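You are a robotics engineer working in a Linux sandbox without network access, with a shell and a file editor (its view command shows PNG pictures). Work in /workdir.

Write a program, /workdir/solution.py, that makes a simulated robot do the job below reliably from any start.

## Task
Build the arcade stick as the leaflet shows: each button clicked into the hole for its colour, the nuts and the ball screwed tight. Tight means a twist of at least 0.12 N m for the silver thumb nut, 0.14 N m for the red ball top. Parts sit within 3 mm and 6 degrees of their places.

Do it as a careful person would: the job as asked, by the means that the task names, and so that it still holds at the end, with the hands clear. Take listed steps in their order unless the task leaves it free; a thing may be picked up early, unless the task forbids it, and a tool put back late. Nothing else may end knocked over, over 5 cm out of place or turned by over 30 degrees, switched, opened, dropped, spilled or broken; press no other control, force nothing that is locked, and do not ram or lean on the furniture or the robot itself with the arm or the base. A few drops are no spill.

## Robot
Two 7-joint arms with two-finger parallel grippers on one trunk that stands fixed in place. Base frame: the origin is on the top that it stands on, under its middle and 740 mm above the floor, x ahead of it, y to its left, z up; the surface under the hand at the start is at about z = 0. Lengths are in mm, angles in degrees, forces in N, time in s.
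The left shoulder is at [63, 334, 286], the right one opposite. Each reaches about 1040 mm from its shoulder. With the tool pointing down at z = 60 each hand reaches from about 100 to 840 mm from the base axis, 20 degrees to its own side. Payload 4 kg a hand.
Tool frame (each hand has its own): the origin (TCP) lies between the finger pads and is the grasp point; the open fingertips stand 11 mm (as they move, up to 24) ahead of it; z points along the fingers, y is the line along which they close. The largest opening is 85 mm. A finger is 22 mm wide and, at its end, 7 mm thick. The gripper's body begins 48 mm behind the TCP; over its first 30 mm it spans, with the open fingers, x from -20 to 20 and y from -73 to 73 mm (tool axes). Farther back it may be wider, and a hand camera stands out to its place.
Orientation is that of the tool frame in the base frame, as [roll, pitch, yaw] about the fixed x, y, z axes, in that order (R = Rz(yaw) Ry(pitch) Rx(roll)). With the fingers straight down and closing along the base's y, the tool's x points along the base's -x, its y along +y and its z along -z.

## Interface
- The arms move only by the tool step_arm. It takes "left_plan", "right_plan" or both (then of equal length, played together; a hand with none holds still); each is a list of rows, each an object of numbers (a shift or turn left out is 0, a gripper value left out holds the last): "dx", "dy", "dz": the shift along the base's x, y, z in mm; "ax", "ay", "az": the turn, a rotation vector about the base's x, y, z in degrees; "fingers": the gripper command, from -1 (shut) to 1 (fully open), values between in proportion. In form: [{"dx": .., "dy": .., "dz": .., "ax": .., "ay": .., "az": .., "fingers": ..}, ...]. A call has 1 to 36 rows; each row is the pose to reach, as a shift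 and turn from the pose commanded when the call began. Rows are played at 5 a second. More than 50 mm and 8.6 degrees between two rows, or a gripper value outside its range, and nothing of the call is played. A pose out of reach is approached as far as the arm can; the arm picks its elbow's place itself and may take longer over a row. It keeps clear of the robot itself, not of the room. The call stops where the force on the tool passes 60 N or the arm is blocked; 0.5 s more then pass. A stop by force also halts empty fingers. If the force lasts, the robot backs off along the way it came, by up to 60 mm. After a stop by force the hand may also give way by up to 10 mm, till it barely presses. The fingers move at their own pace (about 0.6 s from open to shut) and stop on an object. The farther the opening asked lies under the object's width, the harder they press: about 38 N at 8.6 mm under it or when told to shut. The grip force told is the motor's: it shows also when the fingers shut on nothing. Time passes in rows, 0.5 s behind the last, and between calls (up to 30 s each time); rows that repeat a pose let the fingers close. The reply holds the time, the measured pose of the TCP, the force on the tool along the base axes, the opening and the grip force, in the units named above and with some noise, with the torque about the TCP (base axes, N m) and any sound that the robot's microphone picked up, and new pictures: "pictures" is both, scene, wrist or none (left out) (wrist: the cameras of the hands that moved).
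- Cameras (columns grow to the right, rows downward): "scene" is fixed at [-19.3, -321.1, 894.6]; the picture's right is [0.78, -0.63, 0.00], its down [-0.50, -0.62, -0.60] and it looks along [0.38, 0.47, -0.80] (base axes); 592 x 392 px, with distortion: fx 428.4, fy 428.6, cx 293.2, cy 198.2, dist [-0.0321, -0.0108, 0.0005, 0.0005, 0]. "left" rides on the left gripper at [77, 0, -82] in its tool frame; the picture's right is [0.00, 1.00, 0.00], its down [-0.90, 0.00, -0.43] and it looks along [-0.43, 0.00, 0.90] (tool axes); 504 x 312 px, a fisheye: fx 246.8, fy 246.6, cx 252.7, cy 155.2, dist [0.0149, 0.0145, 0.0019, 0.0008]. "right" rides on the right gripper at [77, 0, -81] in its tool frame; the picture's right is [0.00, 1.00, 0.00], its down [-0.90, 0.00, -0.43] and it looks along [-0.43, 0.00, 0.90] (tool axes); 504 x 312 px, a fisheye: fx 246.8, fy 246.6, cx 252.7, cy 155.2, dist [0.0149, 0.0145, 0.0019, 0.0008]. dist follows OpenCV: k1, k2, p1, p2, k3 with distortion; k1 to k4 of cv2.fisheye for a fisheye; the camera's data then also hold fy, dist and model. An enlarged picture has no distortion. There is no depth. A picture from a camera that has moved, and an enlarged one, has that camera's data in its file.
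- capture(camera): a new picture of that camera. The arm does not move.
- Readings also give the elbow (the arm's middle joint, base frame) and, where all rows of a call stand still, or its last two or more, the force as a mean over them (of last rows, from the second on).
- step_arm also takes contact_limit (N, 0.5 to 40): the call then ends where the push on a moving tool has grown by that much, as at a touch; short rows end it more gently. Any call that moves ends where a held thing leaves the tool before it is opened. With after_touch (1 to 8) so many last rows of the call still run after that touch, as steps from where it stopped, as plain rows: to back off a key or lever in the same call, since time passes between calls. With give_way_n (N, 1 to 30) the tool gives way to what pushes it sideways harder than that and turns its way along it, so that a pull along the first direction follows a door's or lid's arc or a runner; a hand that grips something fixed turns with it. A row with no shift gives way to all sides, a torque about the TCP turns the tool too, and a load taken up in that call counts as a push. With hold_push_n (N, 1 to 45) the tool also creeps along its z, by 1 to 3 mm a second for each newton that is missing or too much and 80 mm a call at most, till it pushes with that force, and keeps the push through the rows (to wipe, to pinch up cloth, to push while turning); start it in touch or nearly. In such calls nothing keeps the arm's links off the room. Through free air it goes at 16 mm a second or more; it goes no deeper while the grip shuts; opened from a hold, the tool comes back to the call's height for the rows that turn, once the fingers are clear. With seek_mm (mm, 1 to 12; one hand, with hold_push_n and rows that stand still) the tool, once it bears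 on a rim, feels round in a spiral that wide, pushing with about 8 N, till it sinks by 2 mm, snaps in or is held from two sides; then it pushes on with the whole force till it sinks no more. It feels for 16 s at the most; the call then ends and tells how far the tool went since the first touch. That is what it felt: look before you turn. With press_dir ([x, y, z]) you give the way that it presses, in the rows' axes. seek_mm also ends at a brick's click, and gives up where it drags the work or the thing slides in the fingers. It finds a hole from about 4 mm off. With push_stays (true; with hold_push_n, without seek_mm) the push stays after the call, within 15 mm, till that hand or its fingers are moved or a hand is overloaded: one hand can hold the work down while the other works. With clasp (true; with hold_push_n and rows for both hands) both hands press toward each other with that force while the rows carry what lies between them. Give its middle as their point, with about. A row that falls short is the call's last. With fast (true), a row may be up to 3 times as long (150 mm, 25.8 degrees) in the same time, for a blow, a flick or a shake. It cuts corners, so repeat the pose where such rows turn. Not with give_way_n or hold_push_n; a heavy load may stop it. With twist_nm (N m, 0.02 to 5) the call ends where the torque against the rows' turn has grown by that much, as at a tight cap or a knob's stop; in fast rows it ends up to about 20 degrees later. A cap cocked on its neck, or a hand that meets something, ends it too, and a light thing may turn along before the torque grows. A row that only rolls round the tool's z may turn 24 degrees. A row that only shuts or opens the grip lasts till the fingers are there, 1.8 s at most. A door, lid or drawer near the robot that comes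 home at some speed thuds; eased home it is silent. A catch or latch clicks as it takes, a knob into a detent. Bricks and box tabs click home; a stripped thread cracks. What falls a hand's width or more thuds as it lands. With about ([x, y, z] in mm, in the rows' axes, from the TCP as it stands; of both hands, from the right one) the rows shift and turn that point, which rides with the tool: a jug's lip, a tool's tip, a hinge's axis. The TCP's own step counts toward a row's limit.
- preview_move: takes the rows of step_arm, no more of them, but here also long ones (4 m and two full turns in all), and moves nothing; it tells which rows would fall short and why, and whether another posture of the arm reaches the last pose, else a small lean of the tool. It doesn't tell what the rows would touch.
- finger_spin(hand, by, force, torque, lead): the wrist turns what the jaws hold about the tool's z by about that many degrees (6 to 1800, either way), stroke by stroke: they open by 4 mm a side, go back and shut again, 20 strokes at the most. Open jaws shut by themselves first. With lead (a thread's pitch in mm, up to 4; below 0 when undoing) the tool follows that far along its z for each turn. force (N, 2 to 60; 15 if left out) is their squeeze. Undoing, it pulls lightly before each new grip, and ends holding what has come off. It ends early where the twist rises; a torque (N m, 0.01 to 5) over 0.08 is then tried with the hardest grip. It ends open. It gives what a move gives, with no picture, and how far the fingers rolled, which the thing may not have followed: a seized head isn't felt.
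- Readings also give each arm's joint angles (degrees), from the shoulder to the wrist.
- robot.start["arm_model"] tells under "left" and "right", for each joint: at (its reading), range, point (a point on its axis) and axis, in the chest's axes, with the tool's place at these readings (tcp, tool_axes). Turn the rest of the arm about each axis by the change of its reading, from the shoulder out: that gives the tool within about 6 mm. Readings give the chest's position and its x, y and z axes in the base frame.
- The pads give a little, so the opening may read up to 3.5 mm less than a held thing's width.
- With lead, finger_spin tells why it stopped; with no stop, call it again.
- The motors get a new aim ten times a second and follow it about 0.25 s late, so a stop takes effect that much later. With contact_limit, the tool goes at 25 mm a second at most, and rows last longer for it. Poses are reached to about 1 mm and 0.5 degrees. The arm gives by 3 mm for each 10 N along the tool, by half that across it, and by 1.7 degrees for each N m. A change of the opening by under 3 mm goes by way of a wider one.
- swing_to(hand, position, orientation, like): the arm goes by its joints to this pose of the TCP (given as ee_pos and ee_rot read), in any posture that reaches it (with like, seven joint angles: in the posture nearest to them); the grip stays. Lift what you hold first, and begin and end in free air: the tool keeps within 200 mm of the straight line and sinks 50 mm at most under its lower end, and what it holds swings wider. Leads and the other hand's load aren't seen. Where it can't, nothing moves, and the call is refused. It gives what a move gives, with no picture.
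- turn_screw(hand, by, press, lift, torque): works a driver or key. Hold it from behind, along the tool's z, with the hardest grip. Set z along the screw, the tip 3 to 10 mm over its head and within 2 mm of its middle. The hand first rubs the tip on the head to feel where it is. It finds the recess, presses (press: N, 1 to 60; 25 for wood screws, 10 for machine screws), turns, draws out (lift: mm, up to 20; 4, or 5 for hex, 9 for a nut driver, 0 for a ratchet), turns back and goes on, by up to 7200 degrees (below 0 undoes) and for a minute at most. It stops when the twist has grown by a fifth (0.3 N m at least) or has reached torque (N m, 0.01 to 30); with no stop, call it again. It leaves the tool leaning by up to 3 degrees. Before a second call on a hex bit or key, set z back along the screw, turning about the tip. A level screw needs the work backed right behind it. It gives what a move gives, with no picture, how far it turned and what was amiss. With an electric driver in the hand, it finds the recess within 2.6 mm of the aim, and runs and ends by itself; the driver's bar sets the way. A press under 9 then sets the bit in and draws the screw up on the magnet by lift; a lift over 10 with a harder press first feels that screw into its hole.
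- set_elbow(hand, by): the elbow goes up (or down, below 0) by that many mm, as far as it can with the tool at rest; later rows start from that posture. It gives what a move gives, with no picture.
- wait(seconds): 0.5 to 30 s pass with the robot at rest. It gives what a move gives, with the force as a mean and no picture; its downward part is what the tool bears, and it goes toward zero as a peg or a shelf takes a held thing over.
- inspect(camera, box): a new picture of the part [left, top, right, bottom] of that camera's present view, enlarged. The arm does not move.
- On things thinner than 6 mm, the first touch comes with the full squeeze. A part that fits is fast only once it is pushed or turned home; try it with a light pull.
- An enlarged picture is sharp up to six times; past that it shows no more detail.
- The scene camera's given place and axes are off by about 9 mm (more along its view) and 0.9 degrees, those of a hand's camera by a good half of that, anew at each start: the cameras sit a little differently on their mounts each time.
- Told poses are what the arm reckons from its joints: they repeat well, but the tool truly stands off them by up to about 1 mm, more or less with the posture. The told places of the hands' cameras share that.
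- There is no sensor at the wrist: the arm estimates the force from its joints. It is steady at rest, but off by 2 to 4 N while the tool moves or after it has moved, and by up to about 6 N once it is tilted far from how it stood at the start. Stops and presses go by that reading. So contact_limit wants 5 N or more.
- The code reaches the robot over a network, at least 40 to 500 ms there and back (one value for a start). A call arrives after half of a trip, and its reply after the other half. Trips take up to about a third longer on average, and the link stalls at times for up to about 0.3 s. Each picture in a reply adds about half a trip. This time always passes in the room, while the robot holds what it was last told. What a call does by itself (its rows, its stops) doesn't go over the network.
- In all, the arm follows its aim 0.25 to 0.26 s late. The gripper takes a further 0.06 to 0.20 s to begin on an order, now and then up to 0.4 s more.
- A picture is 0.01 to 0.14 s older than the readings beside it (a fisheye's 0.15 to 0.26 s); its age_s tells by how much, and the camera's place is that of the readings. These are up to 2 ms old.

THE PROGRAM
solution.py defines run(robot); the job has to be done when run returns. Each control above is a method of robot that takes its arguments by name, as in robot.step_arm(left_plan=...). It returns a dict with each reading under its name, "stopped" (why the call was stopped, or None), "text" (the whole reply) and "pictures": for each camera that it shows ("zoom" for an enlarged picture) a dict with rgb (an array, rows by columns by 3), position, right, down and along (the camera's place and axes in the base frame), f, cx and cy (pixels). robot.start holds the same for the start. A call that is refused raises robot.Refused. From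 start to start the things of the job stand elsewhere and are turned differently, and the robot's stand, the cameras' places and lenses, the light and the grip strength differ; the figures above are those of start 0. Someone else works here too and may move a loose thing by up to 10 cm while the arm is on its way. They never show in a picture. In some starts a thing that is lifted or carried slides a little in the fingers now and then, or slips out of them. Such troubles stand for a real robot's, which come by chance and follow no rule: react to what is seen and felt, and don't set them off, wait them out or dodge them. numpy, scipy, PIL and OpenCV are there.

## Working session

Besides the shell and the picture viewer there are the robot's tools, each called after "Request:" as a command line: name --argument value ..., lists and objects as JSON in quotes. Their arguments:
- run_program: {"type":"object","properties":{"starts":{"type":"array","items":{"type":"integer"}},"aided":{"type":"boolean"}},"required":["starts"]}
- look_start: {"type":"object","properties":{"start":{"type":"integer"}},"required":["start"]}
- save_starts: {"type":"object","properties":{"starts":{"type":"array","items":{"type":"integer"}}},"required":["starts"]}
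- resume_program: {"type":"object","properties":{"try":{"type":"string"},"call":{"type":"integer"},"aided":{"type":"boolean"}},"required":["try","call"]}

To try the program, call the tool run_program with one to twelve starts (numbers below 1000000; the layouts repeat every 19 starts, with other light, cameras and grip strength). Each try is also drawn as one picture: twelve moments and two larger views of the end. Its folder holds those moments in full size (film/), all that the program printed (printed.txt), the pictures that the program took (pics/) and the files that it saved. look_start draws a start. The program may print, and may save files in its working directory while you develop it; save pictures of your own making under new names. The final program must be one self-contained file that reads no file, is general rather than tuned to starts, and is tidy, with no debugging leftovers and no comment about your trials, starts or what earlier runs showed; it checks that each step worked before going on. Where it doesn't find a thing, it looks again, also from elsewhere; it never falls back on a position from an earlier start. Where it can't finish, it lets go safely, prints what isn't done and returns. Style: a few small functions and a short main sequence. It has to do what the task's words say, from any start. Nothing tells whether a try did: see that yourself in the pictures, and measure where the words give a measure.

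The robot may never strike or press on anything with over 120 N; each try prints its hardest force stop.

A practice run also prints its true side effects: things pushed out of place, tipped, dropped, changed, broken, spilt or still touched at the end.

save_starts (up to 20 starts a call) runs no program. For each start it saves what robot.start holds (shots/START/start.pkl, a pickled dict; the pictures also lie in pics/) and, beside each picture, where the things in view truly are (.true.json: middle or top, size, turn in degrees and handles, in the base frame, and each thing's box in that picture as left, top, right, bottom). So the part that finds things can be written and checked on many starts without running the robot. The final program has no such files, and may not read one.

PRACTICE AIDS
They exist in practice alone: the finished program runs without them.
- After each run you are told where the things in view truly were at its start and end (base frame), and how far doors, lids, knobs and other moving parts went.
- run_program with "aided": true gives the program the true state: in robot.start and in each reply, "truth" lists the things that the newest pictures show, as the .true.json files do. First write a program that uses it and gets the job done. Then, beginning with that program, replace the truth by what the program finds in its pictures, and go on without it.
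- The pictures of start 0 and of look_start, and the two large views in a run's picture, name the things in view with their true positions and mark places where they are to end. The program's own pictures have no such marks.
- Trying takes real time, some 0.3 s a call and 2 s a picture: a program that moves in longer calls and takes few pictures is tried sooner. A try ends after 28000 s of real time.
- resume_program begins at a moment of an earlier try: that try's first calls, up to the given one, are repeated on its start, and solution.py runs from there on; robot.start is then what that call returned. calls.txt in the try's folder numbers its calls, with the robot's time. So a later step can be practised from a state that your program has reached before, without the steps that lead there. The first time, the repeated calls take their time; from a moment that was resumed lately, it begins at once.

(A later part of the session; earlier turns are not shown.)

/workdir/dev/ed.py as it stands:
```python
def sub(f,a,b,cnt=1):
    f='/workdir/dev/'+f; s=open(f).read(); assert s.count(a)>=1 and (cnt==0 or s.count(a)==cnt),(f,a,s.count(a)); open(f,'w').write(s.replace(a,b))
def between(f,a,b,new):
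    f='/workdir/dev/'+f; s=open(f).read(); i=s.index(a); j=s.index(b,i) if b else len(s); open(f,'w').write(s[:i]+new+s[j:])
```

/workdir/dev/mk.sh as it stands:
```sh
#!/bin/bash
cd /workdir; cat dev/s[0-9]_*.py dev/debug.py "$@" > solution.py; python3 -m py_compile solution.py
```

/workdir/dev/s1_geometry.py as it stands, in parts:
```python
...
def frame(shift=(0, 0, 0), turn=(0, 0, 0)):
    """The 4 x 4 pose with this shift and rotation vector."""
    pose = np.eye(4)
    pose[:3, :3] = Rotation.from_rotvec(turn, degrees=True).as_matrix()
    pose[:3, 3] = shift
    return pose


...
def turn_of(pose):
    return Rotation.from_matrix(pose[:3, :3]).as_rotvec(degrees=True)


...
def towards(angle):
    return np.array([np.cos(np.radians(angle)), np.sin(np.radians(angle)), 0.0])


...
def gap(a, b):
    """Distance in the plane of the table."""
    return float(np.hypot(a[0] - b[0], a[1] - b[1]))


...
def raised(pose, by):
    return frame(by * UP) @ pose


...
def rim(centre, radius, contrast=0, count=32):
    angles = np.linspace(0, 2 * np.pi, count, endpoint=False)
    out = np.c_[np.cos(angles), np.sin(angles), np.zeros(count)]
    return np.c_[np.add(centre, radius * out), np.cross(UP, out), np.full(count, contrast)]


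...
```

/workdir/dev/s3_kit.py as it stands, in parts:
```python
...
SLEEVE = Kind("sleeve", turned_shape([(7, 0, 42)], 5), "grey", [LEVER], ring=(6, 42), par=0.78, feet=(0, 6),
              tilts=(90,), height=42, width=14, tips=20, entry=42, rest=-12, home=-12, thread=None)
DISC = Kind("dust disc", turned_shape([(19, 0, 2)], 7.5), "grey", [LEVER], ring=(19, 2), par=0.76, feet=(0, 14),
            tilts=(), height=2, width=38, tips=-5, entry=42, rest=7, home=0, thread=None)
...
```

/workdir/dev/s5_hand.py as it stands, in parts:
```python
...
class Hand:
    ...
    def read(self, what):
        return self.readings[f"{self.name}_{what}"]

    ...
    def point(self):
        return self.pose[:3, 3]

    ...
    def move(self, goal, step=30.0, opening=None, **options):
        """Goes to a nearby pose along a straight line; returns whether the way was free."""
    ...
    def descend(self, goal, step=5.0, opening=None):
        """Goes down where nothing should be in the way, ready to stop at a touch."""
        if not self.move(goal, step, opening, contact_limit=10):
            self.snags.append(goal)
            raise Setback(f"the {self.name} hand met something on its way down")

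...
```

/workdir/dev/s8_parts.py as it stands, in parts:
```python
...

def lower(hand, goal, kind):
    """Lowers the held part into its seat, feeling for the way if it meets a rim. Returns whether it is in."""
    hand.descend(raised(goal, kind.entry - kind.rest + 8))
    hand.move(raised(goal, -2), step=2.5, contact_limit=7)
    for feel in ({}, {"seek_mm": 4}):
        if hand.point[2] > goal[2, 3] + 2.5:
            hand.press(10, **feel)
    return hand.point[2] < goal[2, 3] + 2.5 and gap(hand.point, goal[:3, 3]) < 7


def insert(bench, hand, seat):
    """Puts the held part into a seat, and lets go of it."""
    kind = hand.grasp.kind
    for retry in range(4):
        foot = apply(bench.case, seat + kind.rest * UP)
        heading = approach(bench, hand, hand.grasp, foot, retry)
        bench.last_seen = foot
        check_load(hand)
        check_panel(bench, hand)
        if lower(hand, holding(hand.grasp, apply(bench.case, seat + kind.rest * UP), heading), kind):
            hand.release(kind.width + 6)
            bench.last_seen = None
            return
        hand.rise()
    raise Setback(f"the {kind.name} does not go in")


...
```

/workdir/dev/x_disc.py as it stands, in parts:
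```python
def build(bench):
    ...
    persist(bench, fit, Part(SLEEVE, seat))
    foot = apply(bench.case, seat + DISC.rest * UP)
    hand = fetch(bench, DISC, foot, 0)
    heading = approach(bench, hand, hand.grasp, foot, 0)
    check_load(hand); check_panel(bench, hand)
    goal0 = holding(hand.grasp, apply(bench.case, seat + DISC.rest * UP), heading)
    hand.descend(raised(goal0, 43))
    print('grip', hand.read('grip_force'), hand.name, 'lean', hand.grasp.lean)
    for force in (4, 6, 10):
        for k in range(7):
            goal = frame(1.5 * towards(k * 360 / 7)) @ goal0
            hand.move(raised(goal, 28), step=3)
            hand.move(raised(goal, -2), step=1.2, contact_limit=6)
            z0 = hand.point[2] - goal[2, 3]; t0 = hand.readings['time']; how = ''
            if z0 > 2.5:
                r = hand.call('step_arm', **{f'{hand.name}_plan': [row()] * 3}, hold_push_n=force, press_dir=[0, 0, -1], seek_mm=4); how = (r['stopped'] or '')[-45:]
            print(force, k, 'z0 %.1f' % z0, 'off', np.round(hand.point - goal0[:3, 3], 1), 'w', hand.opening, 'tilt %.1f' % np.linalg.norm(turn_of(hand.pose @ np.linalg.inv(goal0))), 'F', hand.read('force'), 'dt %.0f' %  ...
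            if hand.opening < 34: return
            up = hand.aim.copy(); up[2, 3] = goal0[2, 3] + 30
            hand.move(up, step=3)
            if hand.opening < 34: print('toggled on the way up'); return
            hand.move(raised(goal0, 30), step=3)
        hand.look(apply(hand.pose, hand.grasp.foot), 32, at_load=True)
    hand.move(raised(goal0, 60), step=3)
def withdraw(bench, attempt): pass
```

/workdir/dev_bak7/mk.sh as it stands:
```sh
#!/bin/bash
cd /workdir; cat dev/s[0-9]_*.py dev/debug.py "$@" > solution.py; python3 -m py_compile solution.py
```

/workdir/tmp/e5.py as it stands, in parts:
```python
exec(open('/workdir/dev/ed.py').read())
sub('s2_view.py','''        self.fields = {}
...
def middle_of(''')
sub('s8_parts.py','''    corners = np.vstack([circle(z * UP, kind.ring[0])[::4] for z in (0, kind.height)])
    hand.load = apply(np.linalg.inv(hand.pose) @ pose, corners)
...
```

Request:
run_program --starts '[109,119]' --aided true

```text
start 109: the program ran to its end; ended at 617 s after 207 calls; force stops 0; side effects: stick sleeve is still touched; stick disc is still touched; picture: runs/029_start109/film.png
truly, at the start (base frame, mm): arcade stick case middle [272.0, 94.0, 47.0], turned -90.0 degrees; button panel middle [319.0, 338.0, 16.0], turned -1.0 degrees; lever sleeve middle [496.0, -194.0, 21.0], turned -153.0 degrees; dust disc middle [462.0, -82.0, 15.0], turned -89.0 degrees; silver thumb nut middle [414.0, 129.0, 7.0], turned 155.0 degrees; silver thumb nut middle [462.0, 142.0, 7.0], turned 137.0 degrees; silver thumb nut middle [451.0, 62.0, 7.0], turned -100.0 degrees; silver thumb nut middle [593.0, -158.0, 7.0], turned 93.0 degrees; red arcade button middle [333.0, -157.0, 17.0], turned -101.0 degrees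; red arcade button middle [249.0, -92.0, 17.0], turned 176.0 degrees; yellow arcade button middle [188.0, -128.0, 17.0], turned 8.0 degrees; yellow arcade button middle [311.0, -83.0, 17.0], turned 22.0 degrees; green arcade button middle [389.0, -124.0, 17.0], turned 81.0 degrees; green arcade button middle [84.0, -123.0, 17.0], turned 34.0 degrees; blue arcade button middle [571.0, -226.0, 17.0], turned -128.0 degrees; blue arcade button middle [115.0, 45.0, 17.0], turned 137.0 degrees
truly, at the end (base frame, mm): arcade stick case middle [271.0, 94.0, 47.0], turned -90.0 degrees; button panel middle [272.0, 94.0, 50.0], turned -90.0 degrees; lever sleeve middle [263.0, 174.0, 61.0], turned -115.0 degrees; dust disc middle [265.0, 173.0, 84.0], turned -48.0 degrees; silver thumb nut middle [414.0, 129.0, 7.0], turned 155.0 degrees; silver thumb nut middle [462.0, 142.0, 7.0], turned 137.0 degrees; silver thumb nut middle [451.0, 62.0, 7.0], turned -100.0 degrees; silver thumb nut middle [593.0, -158.0, 7.0], turned 93.0 degrees; red arcade button middle [333.0, -157.0, 17.0], turned -101.0 degrees; red arcade button middle [249.0, -92.0, 17.0], turned 176.0 degrees; yellow arcade button middle [188.0, -128.0, 17.0], turned 8.0 degrees; yellow arcade button middle [311.0, -83.0, 17.0], turned 22.0 degrees; green arcade button middle [389.0, -124.0, 17.0], turned 81.0 degrees; green arcade button middle [84.0, -123.0, 17.0], turned 34.0 degrees; blue arcade button middle [571.0, -226.0, 17.0], turned -128.0 degrees; blue arcade button middle [115.0, 45.0, 17.0], turned 137.0 degrees
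grip 20.7 right lean 12
4 0 z0 22.9 off [-1.7 -1.5 -0.3] w 36.6 tilt 0.5 F [0.2, 0.3, -0.5] dt 10 s; the commanded pose is now the measured one
4 1 z0 22.7 off [-1.5  0.3 -0.7] w 36.6 tilt 0.5 F [0.2, 0.8, -0.4] dt 12 s; the commanded pose is now the measured one
4 2 z0 22.9 off [-2.5 -1.1 -0.5] w 36.6 tilt 0.6 F [0.0, -0.3, 1.0] dt 10 s; the commanded pose is now the measured one
4 3 z0 22.9 off [-2.2 -0.7 -0.5] w 36.6 tilt 0.2 F [0.9, 0.1, -0.2] dt 10 s; the commanded pose is now the measured one
4 4 z0 -0.5 off [-1.4 -0.7 -0.5] w 36.6 tilt 0.2 F [1.2, -1.4, 4.1] dt 0 
4 5 z0 22.7 off [-2.2 -0.4 -0.5] w 36.6 tilt 0.3 F [2.1, 1.1, 0.8] dt 7 s; the commanded pose is now the measured one
4 6 z0 22.6 off [-2.  -0.4 -0.5] w 36.6 tilt 0.2 F [-0.4, -0.1, -0.3] dt 7 s; the commanded pose is now the measured one
6 0 z0 22.6 off [-2.6 -0.9 -0.7] w 36.6 tilt 0.2 F [2.1, 1.0, -1.4] dt 9 s; the commanded pose is now the measured one
6 1 z0 22.7 off [ 0.5 -2.1 -0.3] w 36.6 tilt 0.8 F [0.9, 0.6, 1.0] dt 13 s; the commanded pose is now the measured one
6 2 z0 22.3 off [-1.8 -2.5 -0.6] w 36.6 tilt 0.2 F [0.7, 0.2, 0.4] dt 9 s; the commanded pose is now the measured one
6 3 z0 22.3 off [-1.4 -2.5 -0.5] w 36.3 tilt 0.5 F [-0.3, 2.0, 0.5] dt 8 s; the commanded pose is now the measured one
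6 4 z0 -0.8 off [-1.2 -0.9 -0.8] w 36.3 tilt 0.2 F [0.6, 0.3, 1.6] dt 0 
6 5 z0 22.4 off [-1.9 -2.3 -0.5] w 36.3 tilt 0.2 F [0.0, 1.4, 1.7] dt 6 s; the commanded pose is now the measured one
6 6 z0 22.5 off [-2.2  1.8 21.7] w 36.3 tilt 0.6 F [0.9, 0.4, 0.0] dt 8 s; the commanded pose is now the measured one
10 0 z0 22.4 off [-2.5 -1.5 -0.3] w 36.3 tilt 0.2 F [2.5, 1.7, 1.7] dt 15 s; the commanded pose is now the measured one
10 1 z0 21.3 off [-1.8  0.7 15.5] w 36.6 tilt 0.9 F [0.1, 0.2, -1.2] dt 14 s; the commanded pose is now the measured one
10 2 z0 16.3 off [ 0.2 -1.3  6.8] w 21.8 tilt 4.3 F [-0.3, 0.3, 1.4] dt 15 s; the commanded pose is now the measured one
The arcade stick is built.

start 119: the program ran to its end; ended at 416 s after 162 calls; force stops 0; side effects: stick disc is still touched; picture: runs/029_start119/film.png
truly, at the start (base frame, mm): arcade stick case middle [319.0, 246.0, 47.0], turned -89.0 degrees; button panel middle [363.0, 488.0, 16.0], turned 0.0 degrees; lever sleeve middle [165.0, 205.0, 21.0], turned -111.0 degrees; dust disc middle [512.0, 54.0, 15.0], turned -90.0 degrees; silver thumb nut middle [523.0, 340.0, 7.0], turned -86.0 degrees; silver thumb nut middle [516.0, 302.0, 7.0], turned -72.0 degrees; silver thumb nut middle [518.0, 226.0, 7.0], turned -96.0 degrees; silver thumb nut middle [510.0, 164.0, 7.0], turned -95.0 degrees; red arcade button middle [616.0, -32.0, 17.0], turned 156.0 degrees; red arcade button middle [117.0, 77.0, 17.0], turned -74.0 degrees; yellow arcade button middle [305.0, 56.0, 17.0], turned -105.0 degrees; yellow arcade button middle [444.0, 12.0, 17.0], turned -112.0 degrees; green arcade button middle [364.0, 75.0, 17.0], turned -98.0 degrees; green arcade button middle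 [47.0, 119.0, 17.0], turned 15.0 degrees; blue arcade button middle [427.0, 81.0, 17.0], turned -171.0 degrees; blue arcade button middle [290.0, -3.0, 17.0], turned -74.0 degrees
truly, at the end (base frame, mm): arcade stick case middle [319.0, 246.0, 47.0], turned -89.0 degrees; button panel middle [319.0, 247.0, 50.0], turned -89.0 degrees; lever sleeve middle [308.0, 326.0, 61.0], turned -149.0 degrees; dust disc middle [311.0, 326.0, 81.0], turned -28.0 degrees; silver thumb nut middle [523.0, 340.0, 7.0], turned -86.0 degrees; silver thumb nut middle [516.0, 302.0, 7.0], turned -72.0 degrees; silver thumb nut middle [518.0, 226.0, 7.0], turned -96.0 degrees; silver thumb nut middle [510.0, 164.0, 7.0], turned -95.0 degrees; red arcade button middle [616.0, -32.0, 17.0], turned 156.0 degrees; red arcade button middle [117.0, 77.0, 17.0], turned -74.0 degrees; yellow arcade button middle [305.0, 56.0, 17.0], turned -105.0 degrees; yellow arcade button middle [444.0, 12.0, 17.0], turned -112.0 degrees; green arcade button middle [364.0, 75.0, 17.0], turned -98.0 degrees; green arcade button middle [47.0, 119.0, 17.0], turned 15.0 degrees; blue arcade button middle [427.0, 81.0, 17.0], turned -171.0 degrees; blue arcade button middle [290.0, -3.0, 17.0], turned -74.0 degrees
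grip 20.8 right lean 12
4 0 z0 22.8 off [-0.9  2.3 -0.8] w 37.6 tilt 0.5 F [-0.4, -0.4, -0.7] dt 6 s; the commanded pose is now the measured one
4 1 z0 23.3 off [-1.   2.  -1.1] w 37.6 tilt 0.5 F [-0.6, 0.1, 0.6] dt 6 s; the commanded pose is now the measured one
4 2 z0 -0.8 off [-0.3  2.3 -0.8] w 37.6 tilt 0.2 F [0.2, 0.0, 1.5] dt 0 
4 3 z0 22.8 off [ 1.3  1.3 -0.8] w 37.6 tilt 0.3 F [0.1, 0.3, -0.9] dt 8 s; the commanded pose is now the measured one
4 4 z0 22.8 off [ 1.1  0.6 -0.9] w 37.6 tilt 0.2 F [0.3, 0.8, 0.5] dt 8 s; the commanded pose is now the measured one
4 5 z0 22.6 off [ 0.8 -0.  -1.1] w 37.6 tilt 0.3 F [0.0, 0.7, 0.0] dt 5 s; the commanded pose is now the measured one
4 6 z0 18.6 off [-0.3  0.2 18.4] w 37.6 tilt 0.4 F [-1.3, -1.3, -0.7] dt 7 s; the commanded pose is now the measured one
6 0 z0 18.3 off [-0.3  0.8 14.3] w 19.6 tilt 5.5 F [-1.5, 0.6, 0.8] dt 12 s; the commanded pose is now the measured one
The arcade stick is built.
```

```bash
cd /workdir && python3 - <<'E'
exec(open('dev/ed.py').read())
between('s8_parts.py','def lower(','def insert(','''def lower(hand, goal, kind):
    """Lowers the held part into its seat, feeling for the way if it meets a rim. Returns whether it is in."""
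    end, push = raised(goal, -2), 10
    if kind is DISC:     # it is so thin that a push tips it in the fingers: it stops at the sleeve, and goes on gently
        end, push = raised(goal, SLEEVE.home + SLEEVE.height - kind.rest), hand.read("grip_force") / 5
    hand.descend(raised(goal, kind.entry - kind.rest + 8))
    hand.move(end, step=2.5, contact_limit=7)
    for feel in ({}, {"seek_mm": 4}):
        if hand.point[2] > goal[2, 3] + 2.5:
            hand.press(push, **feel)
    return hand.point[2] < goal[2, 3] + 2.5 and gap(hand.point, goal[:3, 3]) < 7


''')
s=open('dev/x_disc.py').read()
i=s.index('    for force in (4, 6, 10):'); j=s.index('    hand.move(raised(goal0, 60)')
s=s[:i]+'''    zs = []; _press = hand.press
    def press(*a, **k): zs.append(round(hand.point[2] - goal0[2, 3], 1)); _press(*a, **k)
    hand.press = press
    for k in range(16):
        goal = frame((1.6 if k % 2 else 0.7) * towards(k * 360 / 7)) @ goal0
        zs.clear(); t0 = hand.readings['time']
        ok = lower(hand, goal, DISC)
        print(k, ok, *zs, 'off', np.round(hand.point - goal0[:3, 3], 1), 'w', hand.opening, 'tilt %.1f' % np.linalg.norm(turn_of(hand.pose @ np.linalg.inv(goal0))), 'Fz', hand.read('force')[2], 'dt %.0f' % (hand.readings['time'] - t0))
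        if hand.opening < 34: return
        up = hand.aim.copy(); up[2, 3] = goal0[2, 3] + 30
        hand.move(up, step=3)
        if hand.opening < 34: print('toggled on the way up'); return
        hand.move(raised(goal0, 50), step=5)
'''+s[j:]
open('dev/x_disc.py','w').write(s)
E
dev/mk.sh dev/x_disc.py
```

```text
(no output)
```

Request:
run_program --starts '[109,119,112,131]' --aided true

```text
start 109: the program ran to its end; ended at 625 s after 220 calls; force stops 0; side effects: stick disc is still touched; picture: runs/030_start109/film.png
truly, at the start (base frame, mm): arcade stick case middle [272.0, 94.0, 47.0], turned -90.0 degrees; button panel middle [319.0, 338.0, 16.0], turned -1.0 degrees; lever sleeve middle [496.0, -194.0, 21.0], turned -153.0 degrees; dust disc middle [462.0, -82.0, 15.0], turned -89.0 degrees; silver thumb nut middle [414.0, 129.0, 7.0], turned 155.0 degrees; silver thumb nut middle [462.0, 142.0, 7.0], turned 137.0 degrees; silver thumb nut middle [451.0, 62.0, 7.0], turned -100.0 degrees; silver thumb nut middle [593.0, -158.0, 7.0], turned 93.0 degrees; red arcade button middle [333.0, -157.0, 17.0], turned -101.0 degrees; red arcade button middle [249.0, -92.0, 17.0], turned 176.0 degrees; yellow arcade button middle [188.0, -128.0, 17.0], turned 8.0 degrees; yellow arcade button middle [311.0, -83.0, 17.0], turned 22.0 degrees; green arcade button middle [389.0, -124.0, 17.0], turned 81.0 degrees; green arcade button middle [84.0, -123.0, 17.0], turned 34.0 degrees; blue arcade button middle [571.0, -226.0, 17.0], turned -128.0 degrees; blue arcade button middle [115.0, 45.0, 17.0], turned 137.0 degrees
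truly, at the end (base frame, mm): arcade stick case middle [272.0, 94.0, 47.0], turned -90.0 degrees; button panel middle [272.0, 94.0, 50.0], turned -90.0 degrees; lever sleeve middle [264.0, 173.0, 61.0], turned -83.0 degrees; dust disc middle [264.0, 175.0, 121.0], turned -37.0 degrees; silver thumb nut middle [414.0, 129.0, 7.0], turned 155.0 degrees; silver thumb nut middle [462.0, 142.0, 7.0], turned 137.0 degrees; silver thumb nut middle [451.0, 62.0, 7.0], turned -100.0 degrees; silver thumb nut middle [593.0, -158.0, 7.0], turned 93.0 degrees; red arcade button middle [333.0, -157.0, 17.0], turned -101.0 degrees; red arcade button middle [249.0, -92.0, 17.0], turned 176.0 degrees; yellow arcade button middle [188.0, -128.0, 17.0], turned 8.0 degrees; yellow arcade button middle [311.0, -83.0, 17.0], turned 22.0 degrees; green arcade button middle [389.0, -124.0, 17.0], turned 81.0 degrees; green arcade button middle [84.0, -123.0, 17.0], turned 34.0 degrees; blue arcade button middle [571.0, -226.0, 17.0], turned -128.0 degrees; blue arcade button middle [115.0, 45.0, 17.0], turned 137.0 degrees
grip 20.4 right lean 12
0 True 23.3 23.1 off [-1.5 -0.5 -1. ] w 36.6 tilt 0.6 Fz -0.6 dt 12
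1 True 23.1 23.2 off [ 1.  -2.6 -1. ] w 36.6 tilt 1.3 Fz 1.3 dt 14
2 True 23.0 23.0 off [-0.9 -1.1 -1.1] w 36.6 tilt 0.4 Fz -0.1 dt 11
3 True 23.0 22.8 off [-0.1 -1.4 -1.2] w 36.6 tilt 0.4 Fz 0.0 dt 14
4 True 22.8 22.7 off [ 0.1 -2.1 -1.2] w 36.6 tilt 0.3 Fz -0.3 dt 11
5 True 23.0 17.9 off [-1.5  0.  -1.2] w 36.6 tilt 0.8 Fz 3.9 dt 25
6 True 21.5 15.9 off [-1.8 -1.3 -1.2] w 36.6 tilt 2.8 Fz 2.2 dt 24
7 True 22.6 22.5 off [ 0.8 -2.7 -1.1] w 36.6 tilt 0.6 Fz 1.8 dt 14
8 True 23.0 22.4 off [-1.1  0.1 -1.1] w 36.6 tilt 0.4 Fz 1.0 dt 12
9 True 22.6 22.7 off [-1.  -2.6 -1.1] w 36.6 tilt 1.0 Fz 0.1 dt 15
10 True 22.6 22.6 off [ 0.  -1.9 -1.1] w 36.6 tilt 0.9 Fz -0.6 dt 14
11 True 22.8 22.5 off [-1.2 -1.6 -1.1] w 36.6 tilt 0.3 Fz -0.2 dt 11
12 True 23.0 17.7 off [-0.5 -2.7 -0.9] w 36.6 tilt 0.5 Fz -0.8 dt 13
13 True 23.1 22.7 off [-1.1 -0.4 -0.9] w 36.6 tilt 1.7 Fz 0.9 dt 12
14 True 22.1 22.3 off [ 1.1 -2.3 -1. ] w 36.6 tilt 1.2 Fz 1.6 dt 14
15 True 22.7 22.1 off [ 0.7 -1.8 -1.1] w 36.6 tilt 0.4 Fz -1.0 dt 14
The arcade stick is built.

start 119: the program ran to its end; ended at 586 s after 221 calls; force stops 0; side effects: stick disc is still touched; picture: runs/030_start119/film.png
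truly, at the start (base frame, mm): arcade stick case middle [319.0, 246.0, 47.0], turned -89.0 degrees; button panel middle [363.0, 488.0, 16.0], turned 0.0 degrees; lever sleeve middle [165.0, 205.0, 21.0], turned -111.0 degrees; dust disc middle [512.0, 54.0, 15.0], turned -90.0 degrees; silver thumb nut middle [523.0, 340.0, 7.0], turned -86.0 degrees; silver thumb nut middle [516.0, 302.0, 7.0], turned -72.0 degrees; silver thumb nut middle [518.0, 226.0, 7.0], turned -96.0 degrees; silver thumb nut middle [510.0, 164.0, 7.0], turned -95.0 degrees; red arcade button middle [616.0, -32.0, 17.0], turned 156.0 degrees; red arcade button middle [117.0, 77.0, 17.0], turned -74.0 degrees; yellow arcade button middle [305.0, 56.0, 17.0], turned -105.0 degrees; yellow arcade button middle [444.0, 12.0, 17.0], turned -112.0 degrees; green arcade button middle [364.0, 75.0, 17.0], turned -98.0 degrees; green arcade button middle [47.0, 119.0, 17.0], turned 15.0 degrees; blue arcade button middle [427.0, 81.0, 17.0], turned -171.0 degrees; blue arcade button middle [290.0, -3.0, 17.0], turned -74.0 degrees
truly, at the end (base frame, mm): arcade stick case middle [319.0, 245.0, 47.0], turned -89.0 degrees; button panel middle [318.0, 246.0, 50.0], turned -89.0 degrees; lever sleeve middle [308.0, 325.0, 61.0], turned -141.0 degrees; dust disc middle [309.0, 328.0, 121.0], turned -37.0 degrees; silver thumb nut middle [523.0, 340.0, 7.0], turned -86.0 degrees; silver thumb nut middle [516.0, 302.0, 7.0], turned -72.0 degrees; silver thumb nut middle [518.0, 226.0, 7.0], turned -96.0 degrees; silver thumb nut middle [510.0, 164.0, 7.0], turned -95.0 degrees; red arcade button middle [616.0, -32.0, 17.0], turned 156.0 degrees; red arcade button middle [117.0, 77.0, 17.0], turned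 -74.0 degrees; yellow arcade button middle [305.0, 56.0, 17.0], turned -105.0 degrees; yellow arcade button middle [444.0, 12.0, 17.0], turned -112.0 degrees; green arcade button middle [364.0, 75.0, 17.0], turned -98.0 degrees; green arcade button middle [47.0, 119.0, 17.0], turned 15.0 degrees; blue arcade button middle [427.0, 81.0, 17.0], turned -171.0 degrees; blue arcade button middle [290.0, -3.0, 17.0], turned -74.0 degrees
grip 20.8 right lean 12
0 True 22.9 22.5 off [ 0.9 -1.7 -1.6] w 37.6 tilt 0.8 Fz 1.1 dt 13
1 True 23.0 21.9 off [ 0.5 -0.9 -1.5] w 37.6 tilt 0.8 Fz 0.6 dt 13
2 True 22.7 21.1 off [-1.4 -1.1 -1.6] w 37.6 tilt 0.1 Fz -0.1 dt 10
3 True 22.7 21.9 off [ 0.4 -1.9 -1.7] w 37.6 tilt 0.6 Fz 1.4 dt 13
4 True 22.9 16.7 off [-1.5 -1.9 -1.6] w 37.6 tilt 1.5 Fz 2.9 dt 24
5 True 23.3 16.3 off [-1.6 -0.7 -1.6] w 36.7 tilt 1.3 Fz 5.4 dt 24
6 True 22.9 21.6 off [-0.7 -2.8 -1.5] w 36.7 tilt 0.5 Fz 0.0 dt 10
7 False 23.0 21.4 off [ 0.1 -3.5 21. ] w 36.7 tilt 0.6 Fz -1.0 dt 10
8 True 23.6 21.4 off [-0.4 -2.4 -1.3] w 36.7 tilt 1.1 Fz -1.4 dt 13
9 True 22.7 21.1 off [ 1.  -2.5 -1.1] w 36.7 tilt 1.3 Fz -0.5 dt 13
10 True 23.2 20.7 off [ 0.2 -3.5 -1.8] w 36.7 tilt 0.1 Fz -0.2 dt 12
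11 True 22.9 20.9 off [-0.5 -3.8 -1.6] w 36.7 tilt 0.4 Fz -0.5 dt 14
12 True 23.2 20.7 off [ 1.4 -3.1 -1.4] w 36.7 tilt 0.7 Fz 0.6 dt 13
13 True 22.3 21.4 off [ 1.1 -3.2 -1.4] w 36.7 tilt 0.4 Fz -0.2 dt 13
14 True 22.7 21.0 off [ 0.8 -4.  -1.2] w 36.7 tilt 1.5 Fz -1.2 dt 13
15 True 23.0 22.8 off [ 1.4 -3.9 -1.3] w 36.7 tilt 1.8 Fz 0.7 dt 16
The arcade stick is built.

start 112: the program ran to its end; ended at 665 s after 222 calls; force stops 0; side effects: stick disc is still touched; picture: runs/030_start112/film.png
truly, at the start (base frame, mm): arcade stick case middle [270.0, 95.0, 47.0], turned -90.0 degrees; button panel middle [344.0, 335.0, 16.0], turned -3.0 degrees; lever sleeve middle [164.0, -93.0, 21.0], turned 143.0 degrees; dust disc middle [459.0, -96.0, 15.0], turned -87.0 degrees; silver thumb nut middle [456.0, 211.0, 7.0], turned -85.0 degrees; silver thumb nut middle [461.0, 118.0, 7.0], turned -112.0 degrees; silver thumb nut middle [267.0, -78.0, 7.0], turned 169.0 degrees; silver thumb nut middle [553.0, -173.0, 7.0], turned 101.0 degrees; red arcade button middle [367.0, -120.0, 17.0], turned 38.0 degrees; red arcade button middle [50.0, -182.0, 17.0], turned -117.0 degrees; yellow arcade button middle [120.0, -18.0, 17.0], turned -173.0 degrees; yellow arcade button middle [397.0, -53.0, 17.0], turned 163.0 degrees; green arcade button middle [121.0, 95.0, 17.0], turned -92.0 degrees; green arcade button middle [456.0, 23.0, 17.0], turned -114.0 degrees; blue arcade button middle [173.0, -164.0, 17.0], turned 123.0 degrees; blue arcade button middle [302.0, -154.0, 17.0], turned -53.0 degrees
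truly, at the end (base frame, mm): arcade stick case middle [270.0, 95.0, 47.0], turned -90.0 degrees; button panel middle [271.0, 95.0, 50.0], turned -90.0 degrees; lever sleeve middle [262.0, 175.0, 61.0], turned 175.0 degrees; dust disc middle [262.0, 175.0, 120.0], turned -37.0 degrees; silver thumb nut middle [456.0, 211.0, 7.0], turned -85.0 degrees; silver thumb nut middle [461.0, 118.0, 7.0], turned -112.0 degrees; silver thumb nut middle [267.0, -78.0, 7.0], turned 169.0 degrees; silver thumb nut middle [553.0, -173.0, 7.0], turned 101.0 degrees; red arcade button middle [367.0, -120.0, 17.0], turned 38.0 degrees; red arcade button middle [50.0, -182.0, 17.0], turned -117.0 degrees; yellow arcade button middle [120.0, -18.0, 17.0], turned -173.0 degrees; yellow arcade button middle [397.0, -53.0, 17.0], turned 163.0 degrees; green arcade button middle [121.0, 95.0, 17.0], turned -92.0 degrees; green arcade button middle [456.0, 23.0, 17.0], turned -114.0 degrees; blue arcade button middle [173.0, -164.0, 17.0], turned 123.0 degrees; blue arcade button middle [302.0, -154.0, 17.0], turned -53.0 degrees
grip 18.8 right lean 0
0 True 23.3 22.6 off [ 0.7 -0.  -1.9] w 36.7 tilt 0.3 Fz 0.5 dt 11
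1 True 23.3 23.2 off [-1.8  1.  -1.9] w 36.7 tilt 0.5 Fz 0.7 dt 13
2 True 22.9 18.5 off [ 0.5 -1.2 -1.8] w 36.7 tilt 0.7 Fz 0.5 dt 15
3 True 23.1 23.0 off [-1.2 -1.  -1.4] w 36.7 tilt 0.8 Fz 0.7 dt 12
4 True 22.9 20.6 off [-1.7 -0.8 -1.7] w 36.7 tilt 1.8 Fz 5.3 dt 26
5 True 23.1 23.0 off [ 0.3 -0.1 -1.7] w 36.7 tilt 1.1 Fz 1.1 dt 14
6 True 22.6 17.9 off [-1.6 -0.4 -1.8] w 36.7 tilt 0.8 Fz 3.1 dt 25
7 False 22.8 22.8 off [ 2.9  1.  23.2] w 36.7 tilt 1.4 Fz 3.8 dt 22
8 True 23.0 21.1 off [-1.9 -0.5 -1.7] w 36.7 tilt 0.7 Fz -0.5 dt 17
9 True 23.2 17.9 off [ 0.7 -1.1 -1.6] w 36.7 tilt 0.6 Fz 2.4 dt 14
10 True 23.0 23.0 off [ 0.2 -0.2 -1.6] w 36.7 tilt 0.7 Fz 1.7 dt 12
11 True 23.3 23.1 off [ 0.2  0.3 -1.5] w 36.7 tilt 0.6 Fz 0.3 dt 11
12 True 22.9 20.7 off [ 0.4  1.3 -1.6] w 36.7 tilt 0.9 Fz 1.5 dt 18
13 True 23.1 22.8 off [-1.6  0.9 -1.5] w 36.7 tilt 0.4 Fz 0.1 dt 13
14 True 23.0 22.8 off [-0.7 -0.9 -1.5] w 36.7 tilt 1.1 Fz 1.1 dt 12
15 True 23.1 23.0 off [-0.9  0.9 -1.4] w 36.7 tilt 0.7 Fz 2.1 dt 24
The arcade stick is built.

start 131: the program ran to its end; ended at 614 s after 225 calls; force stops 0; side effects: stick disc is still touched; picture: runs/030_start131/film.png
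truly, at the start (base frame, mm): arcade stick case middle [270.0, 94.0, 47.0], turned -90.0 degrees; button panel middle [344.0, 335.0, 16.0], turned -3.0 degrees; lever sleeve middle [164.0, -93.0, 21.0], turned 143.0 degrees; dust disc middle [459.0, -96.0, 15.0], turned -87.0 degrees; silver thumb nut middle [456.0, 211.0, 7.0], turned -85.0 degrees; silver thumb nut middle [461.0, 117.0, 7.0], turned -112.0 degrees; silver thumb nut middle [267.0, -78.0, 7.0], turned 169.0 degrees; silver thumb nut middle [553.0, -173.0, 7.0], turned 101.0 degrees; red arcade button middle [366.0, -120.0, 17.0], turned 38.0 degrees; red arcade button middle [50.0, -182.0, 17.0], turned -117.0 degrees; yellow arcade button middle [120.0, -18.0, 17.0], turned -173.0 degrees; yellow arcade button middle [397.0, -53.0, 17.0], turned 163.0 degrees; green arcade button middle [121.0, 95.0, 17.0], turned -92.0 degrees; green arcade button middle [456.0, 23.0, 17.0], turned -114.0 degrees; blue arcade button middle [173.0, -164.0, 17.0], turned 123.0 degrees; blue arcade button middle [302.0, -154.0, 17.0], turned -53.0 degrees
truly, at the end (base frame, mm): arcade stick case middle [272.0, 91.0, 47.0], turned -91.0 degrees; button panel middle [273.0, 91.0, 50.0], turned -91.0 degrees; lever sleeve middle [265.0, 171.0, 61.0], turned 103.0 degrees; dust disc middle [263.0, 174.0, 120.0], turned -47.0 degrees; silver thumb nut middle [456.0, 211.0, 7.0], turned -85.0 degrees; silver thumb nut middle [461.0, 117.0, 7.0], turned -112.0 degrees; silver thumb nut middle [267.0, -78.0, 7.0], turned 169.0 degrees; silver thumb nut middle [553.0, -173.0, 7.0], turned 101.0 degrees; red arcade button middle [366.0, -120.0, 17.0], turned 38.0 degrees; red arcade button middle [50.0, -182.0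, 17.0], turned -117.0 degrees; yellow arcade button middle [120.0, -18.0, 17.0], turned -173.0 degrees; yellow arcade button middle [397.0, -53.0, 17.0], turned 163.0 degrees; green arcade button middle [121.0, 95.0, 17.0], turned -92.0 degrees; green arcade button middle [456.0, 23.0, 17.0], turned -114.0 degrees; blue arcade button middle [173.0, -164.0, 17.0], turned 123.0 degrees; blue arcade button middle [302.0, -154.0, 17.0], turned -53.0 degrees
grip 37.0 right lean 0
0 True 23.0 22.9 off [-2.6  0.3 -1.5] w 37.6 tilt 1.4 Fz 3.1 dt 13
1 True 23.0 22.9 off [-3.   0.  -1.3] w 37.6 tilt 2.1 Fz 2.4 dt 18
2 True 23.1 22.8 off [-2.3 -0.1 -1.6] w 37.6 tilt 0.6 Fz 2.1 dt 10
3 True 23.2 23.1 off [-0.7 -1.7 -1.2] w 37.6 tilt 1.5 Fz 0.1 dt 12
4 True 22.4 14.1 off [-0.9  1.6 -1.6] w 37.6 tilt 1.2 Fz 1.1 dt 13
5 True 23.1 22.9 off [-0.9 -0.6 -1.8] w 37.6 tilt 0.2 Fz 0.7 dt 11
6 True 22.9 22.7 off [-2.9  0.2 -1.2] w 37.6 tilt 2.0 Fz 1.5 dt 13
7 True 23.0 22.8 off [-2.5 -0.8 -1.2] w 37.6 tilt 1.7 Fz 1.0 dt 18
8 True 22.8 22.6 off [-3.   0.4 -1.3] w 37.6 tilt 1.9 Fz 3.0 dt 12
9 True 23.0 22.9 off [-1.7 -0.8 -1.5] w 37.6 tilt 0.8 Fz 0.6 dt 12
10 True 22.9 17.5 off [ 0.2 -1.2 -1.4] w 37.6 tilt 2.6 Fz 5.6 dt 23
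11 True 23.1 22.9 off [ 3.  -2.4 -1.4] w 37.6 tilt 1.6 Fz 2.1 dt 20
12 True 23.1 23.0 off [ 3.6 -2.8 -1.4] w 37.6 tilt 1.2 Fz 2.7 dt 21
13 True 22.9 22.9 off [ 1.2 -3.7 -1.3] w 37.6 tilt 1.1 Fz 2.7 dt 12
14 True 23.3 23.2 off [ 2.8 -5.3 -0.7] w 37.6 tilt 2.7 Fz 1.1 dt 12
15 True 25.0 25.0 off [ 0.  -3.4 -1. ] w 37.6 tilt 2.1 Fz 3.0 dt 17
The arcade stick is built.
```

```bash
cd /workdir; ls; ls dev; wc -l dev/s[0-9]_*.py; awk 'length>120 {print FILENAME": "FNR}' dev/s[0-9]_*.py; ls runs 2>/dev/null | tail -5
```

```text
__pycache__
dev
dev_bak1
dev_bak2
dev_bak3
dev_bak4
dev_bak5
dev_bak6
dev_bak7
pics
runs
shots
solution.py
start0
tmp
base.py
base2.py
debug.py
e1.py
e2.py
e3.py
e4.py
e5.py
e6.py
e7.py
e8.py
e9.py
ed.py
fit0.py
lg.sh
lib.py
mk.sh
mont.py
nospin.py
old
rl.sh
s1_geometry.py
s2_view.py
s3_kit.py
s4_table.py
s5_hand.py
s6_bench.py
s7_panel.py
s8_parts.py
s9_main.py
vis0.py
x_disc.py
x_drop.py
  147 dev/s1_geometry.py
  172 dev/s2_view.py
  119 dev/s3_kit.py
  131 dev/s4_table.py
  223 dev/s5_hand.py
  177 dev/s6_bench.py
  166 dev/s7_panel.py
  365 dev/s8_parts.py
   62 dev/s9_main.py
 1562 total
029_start119
030_start109
030_start112
030_start119
030_start131
```

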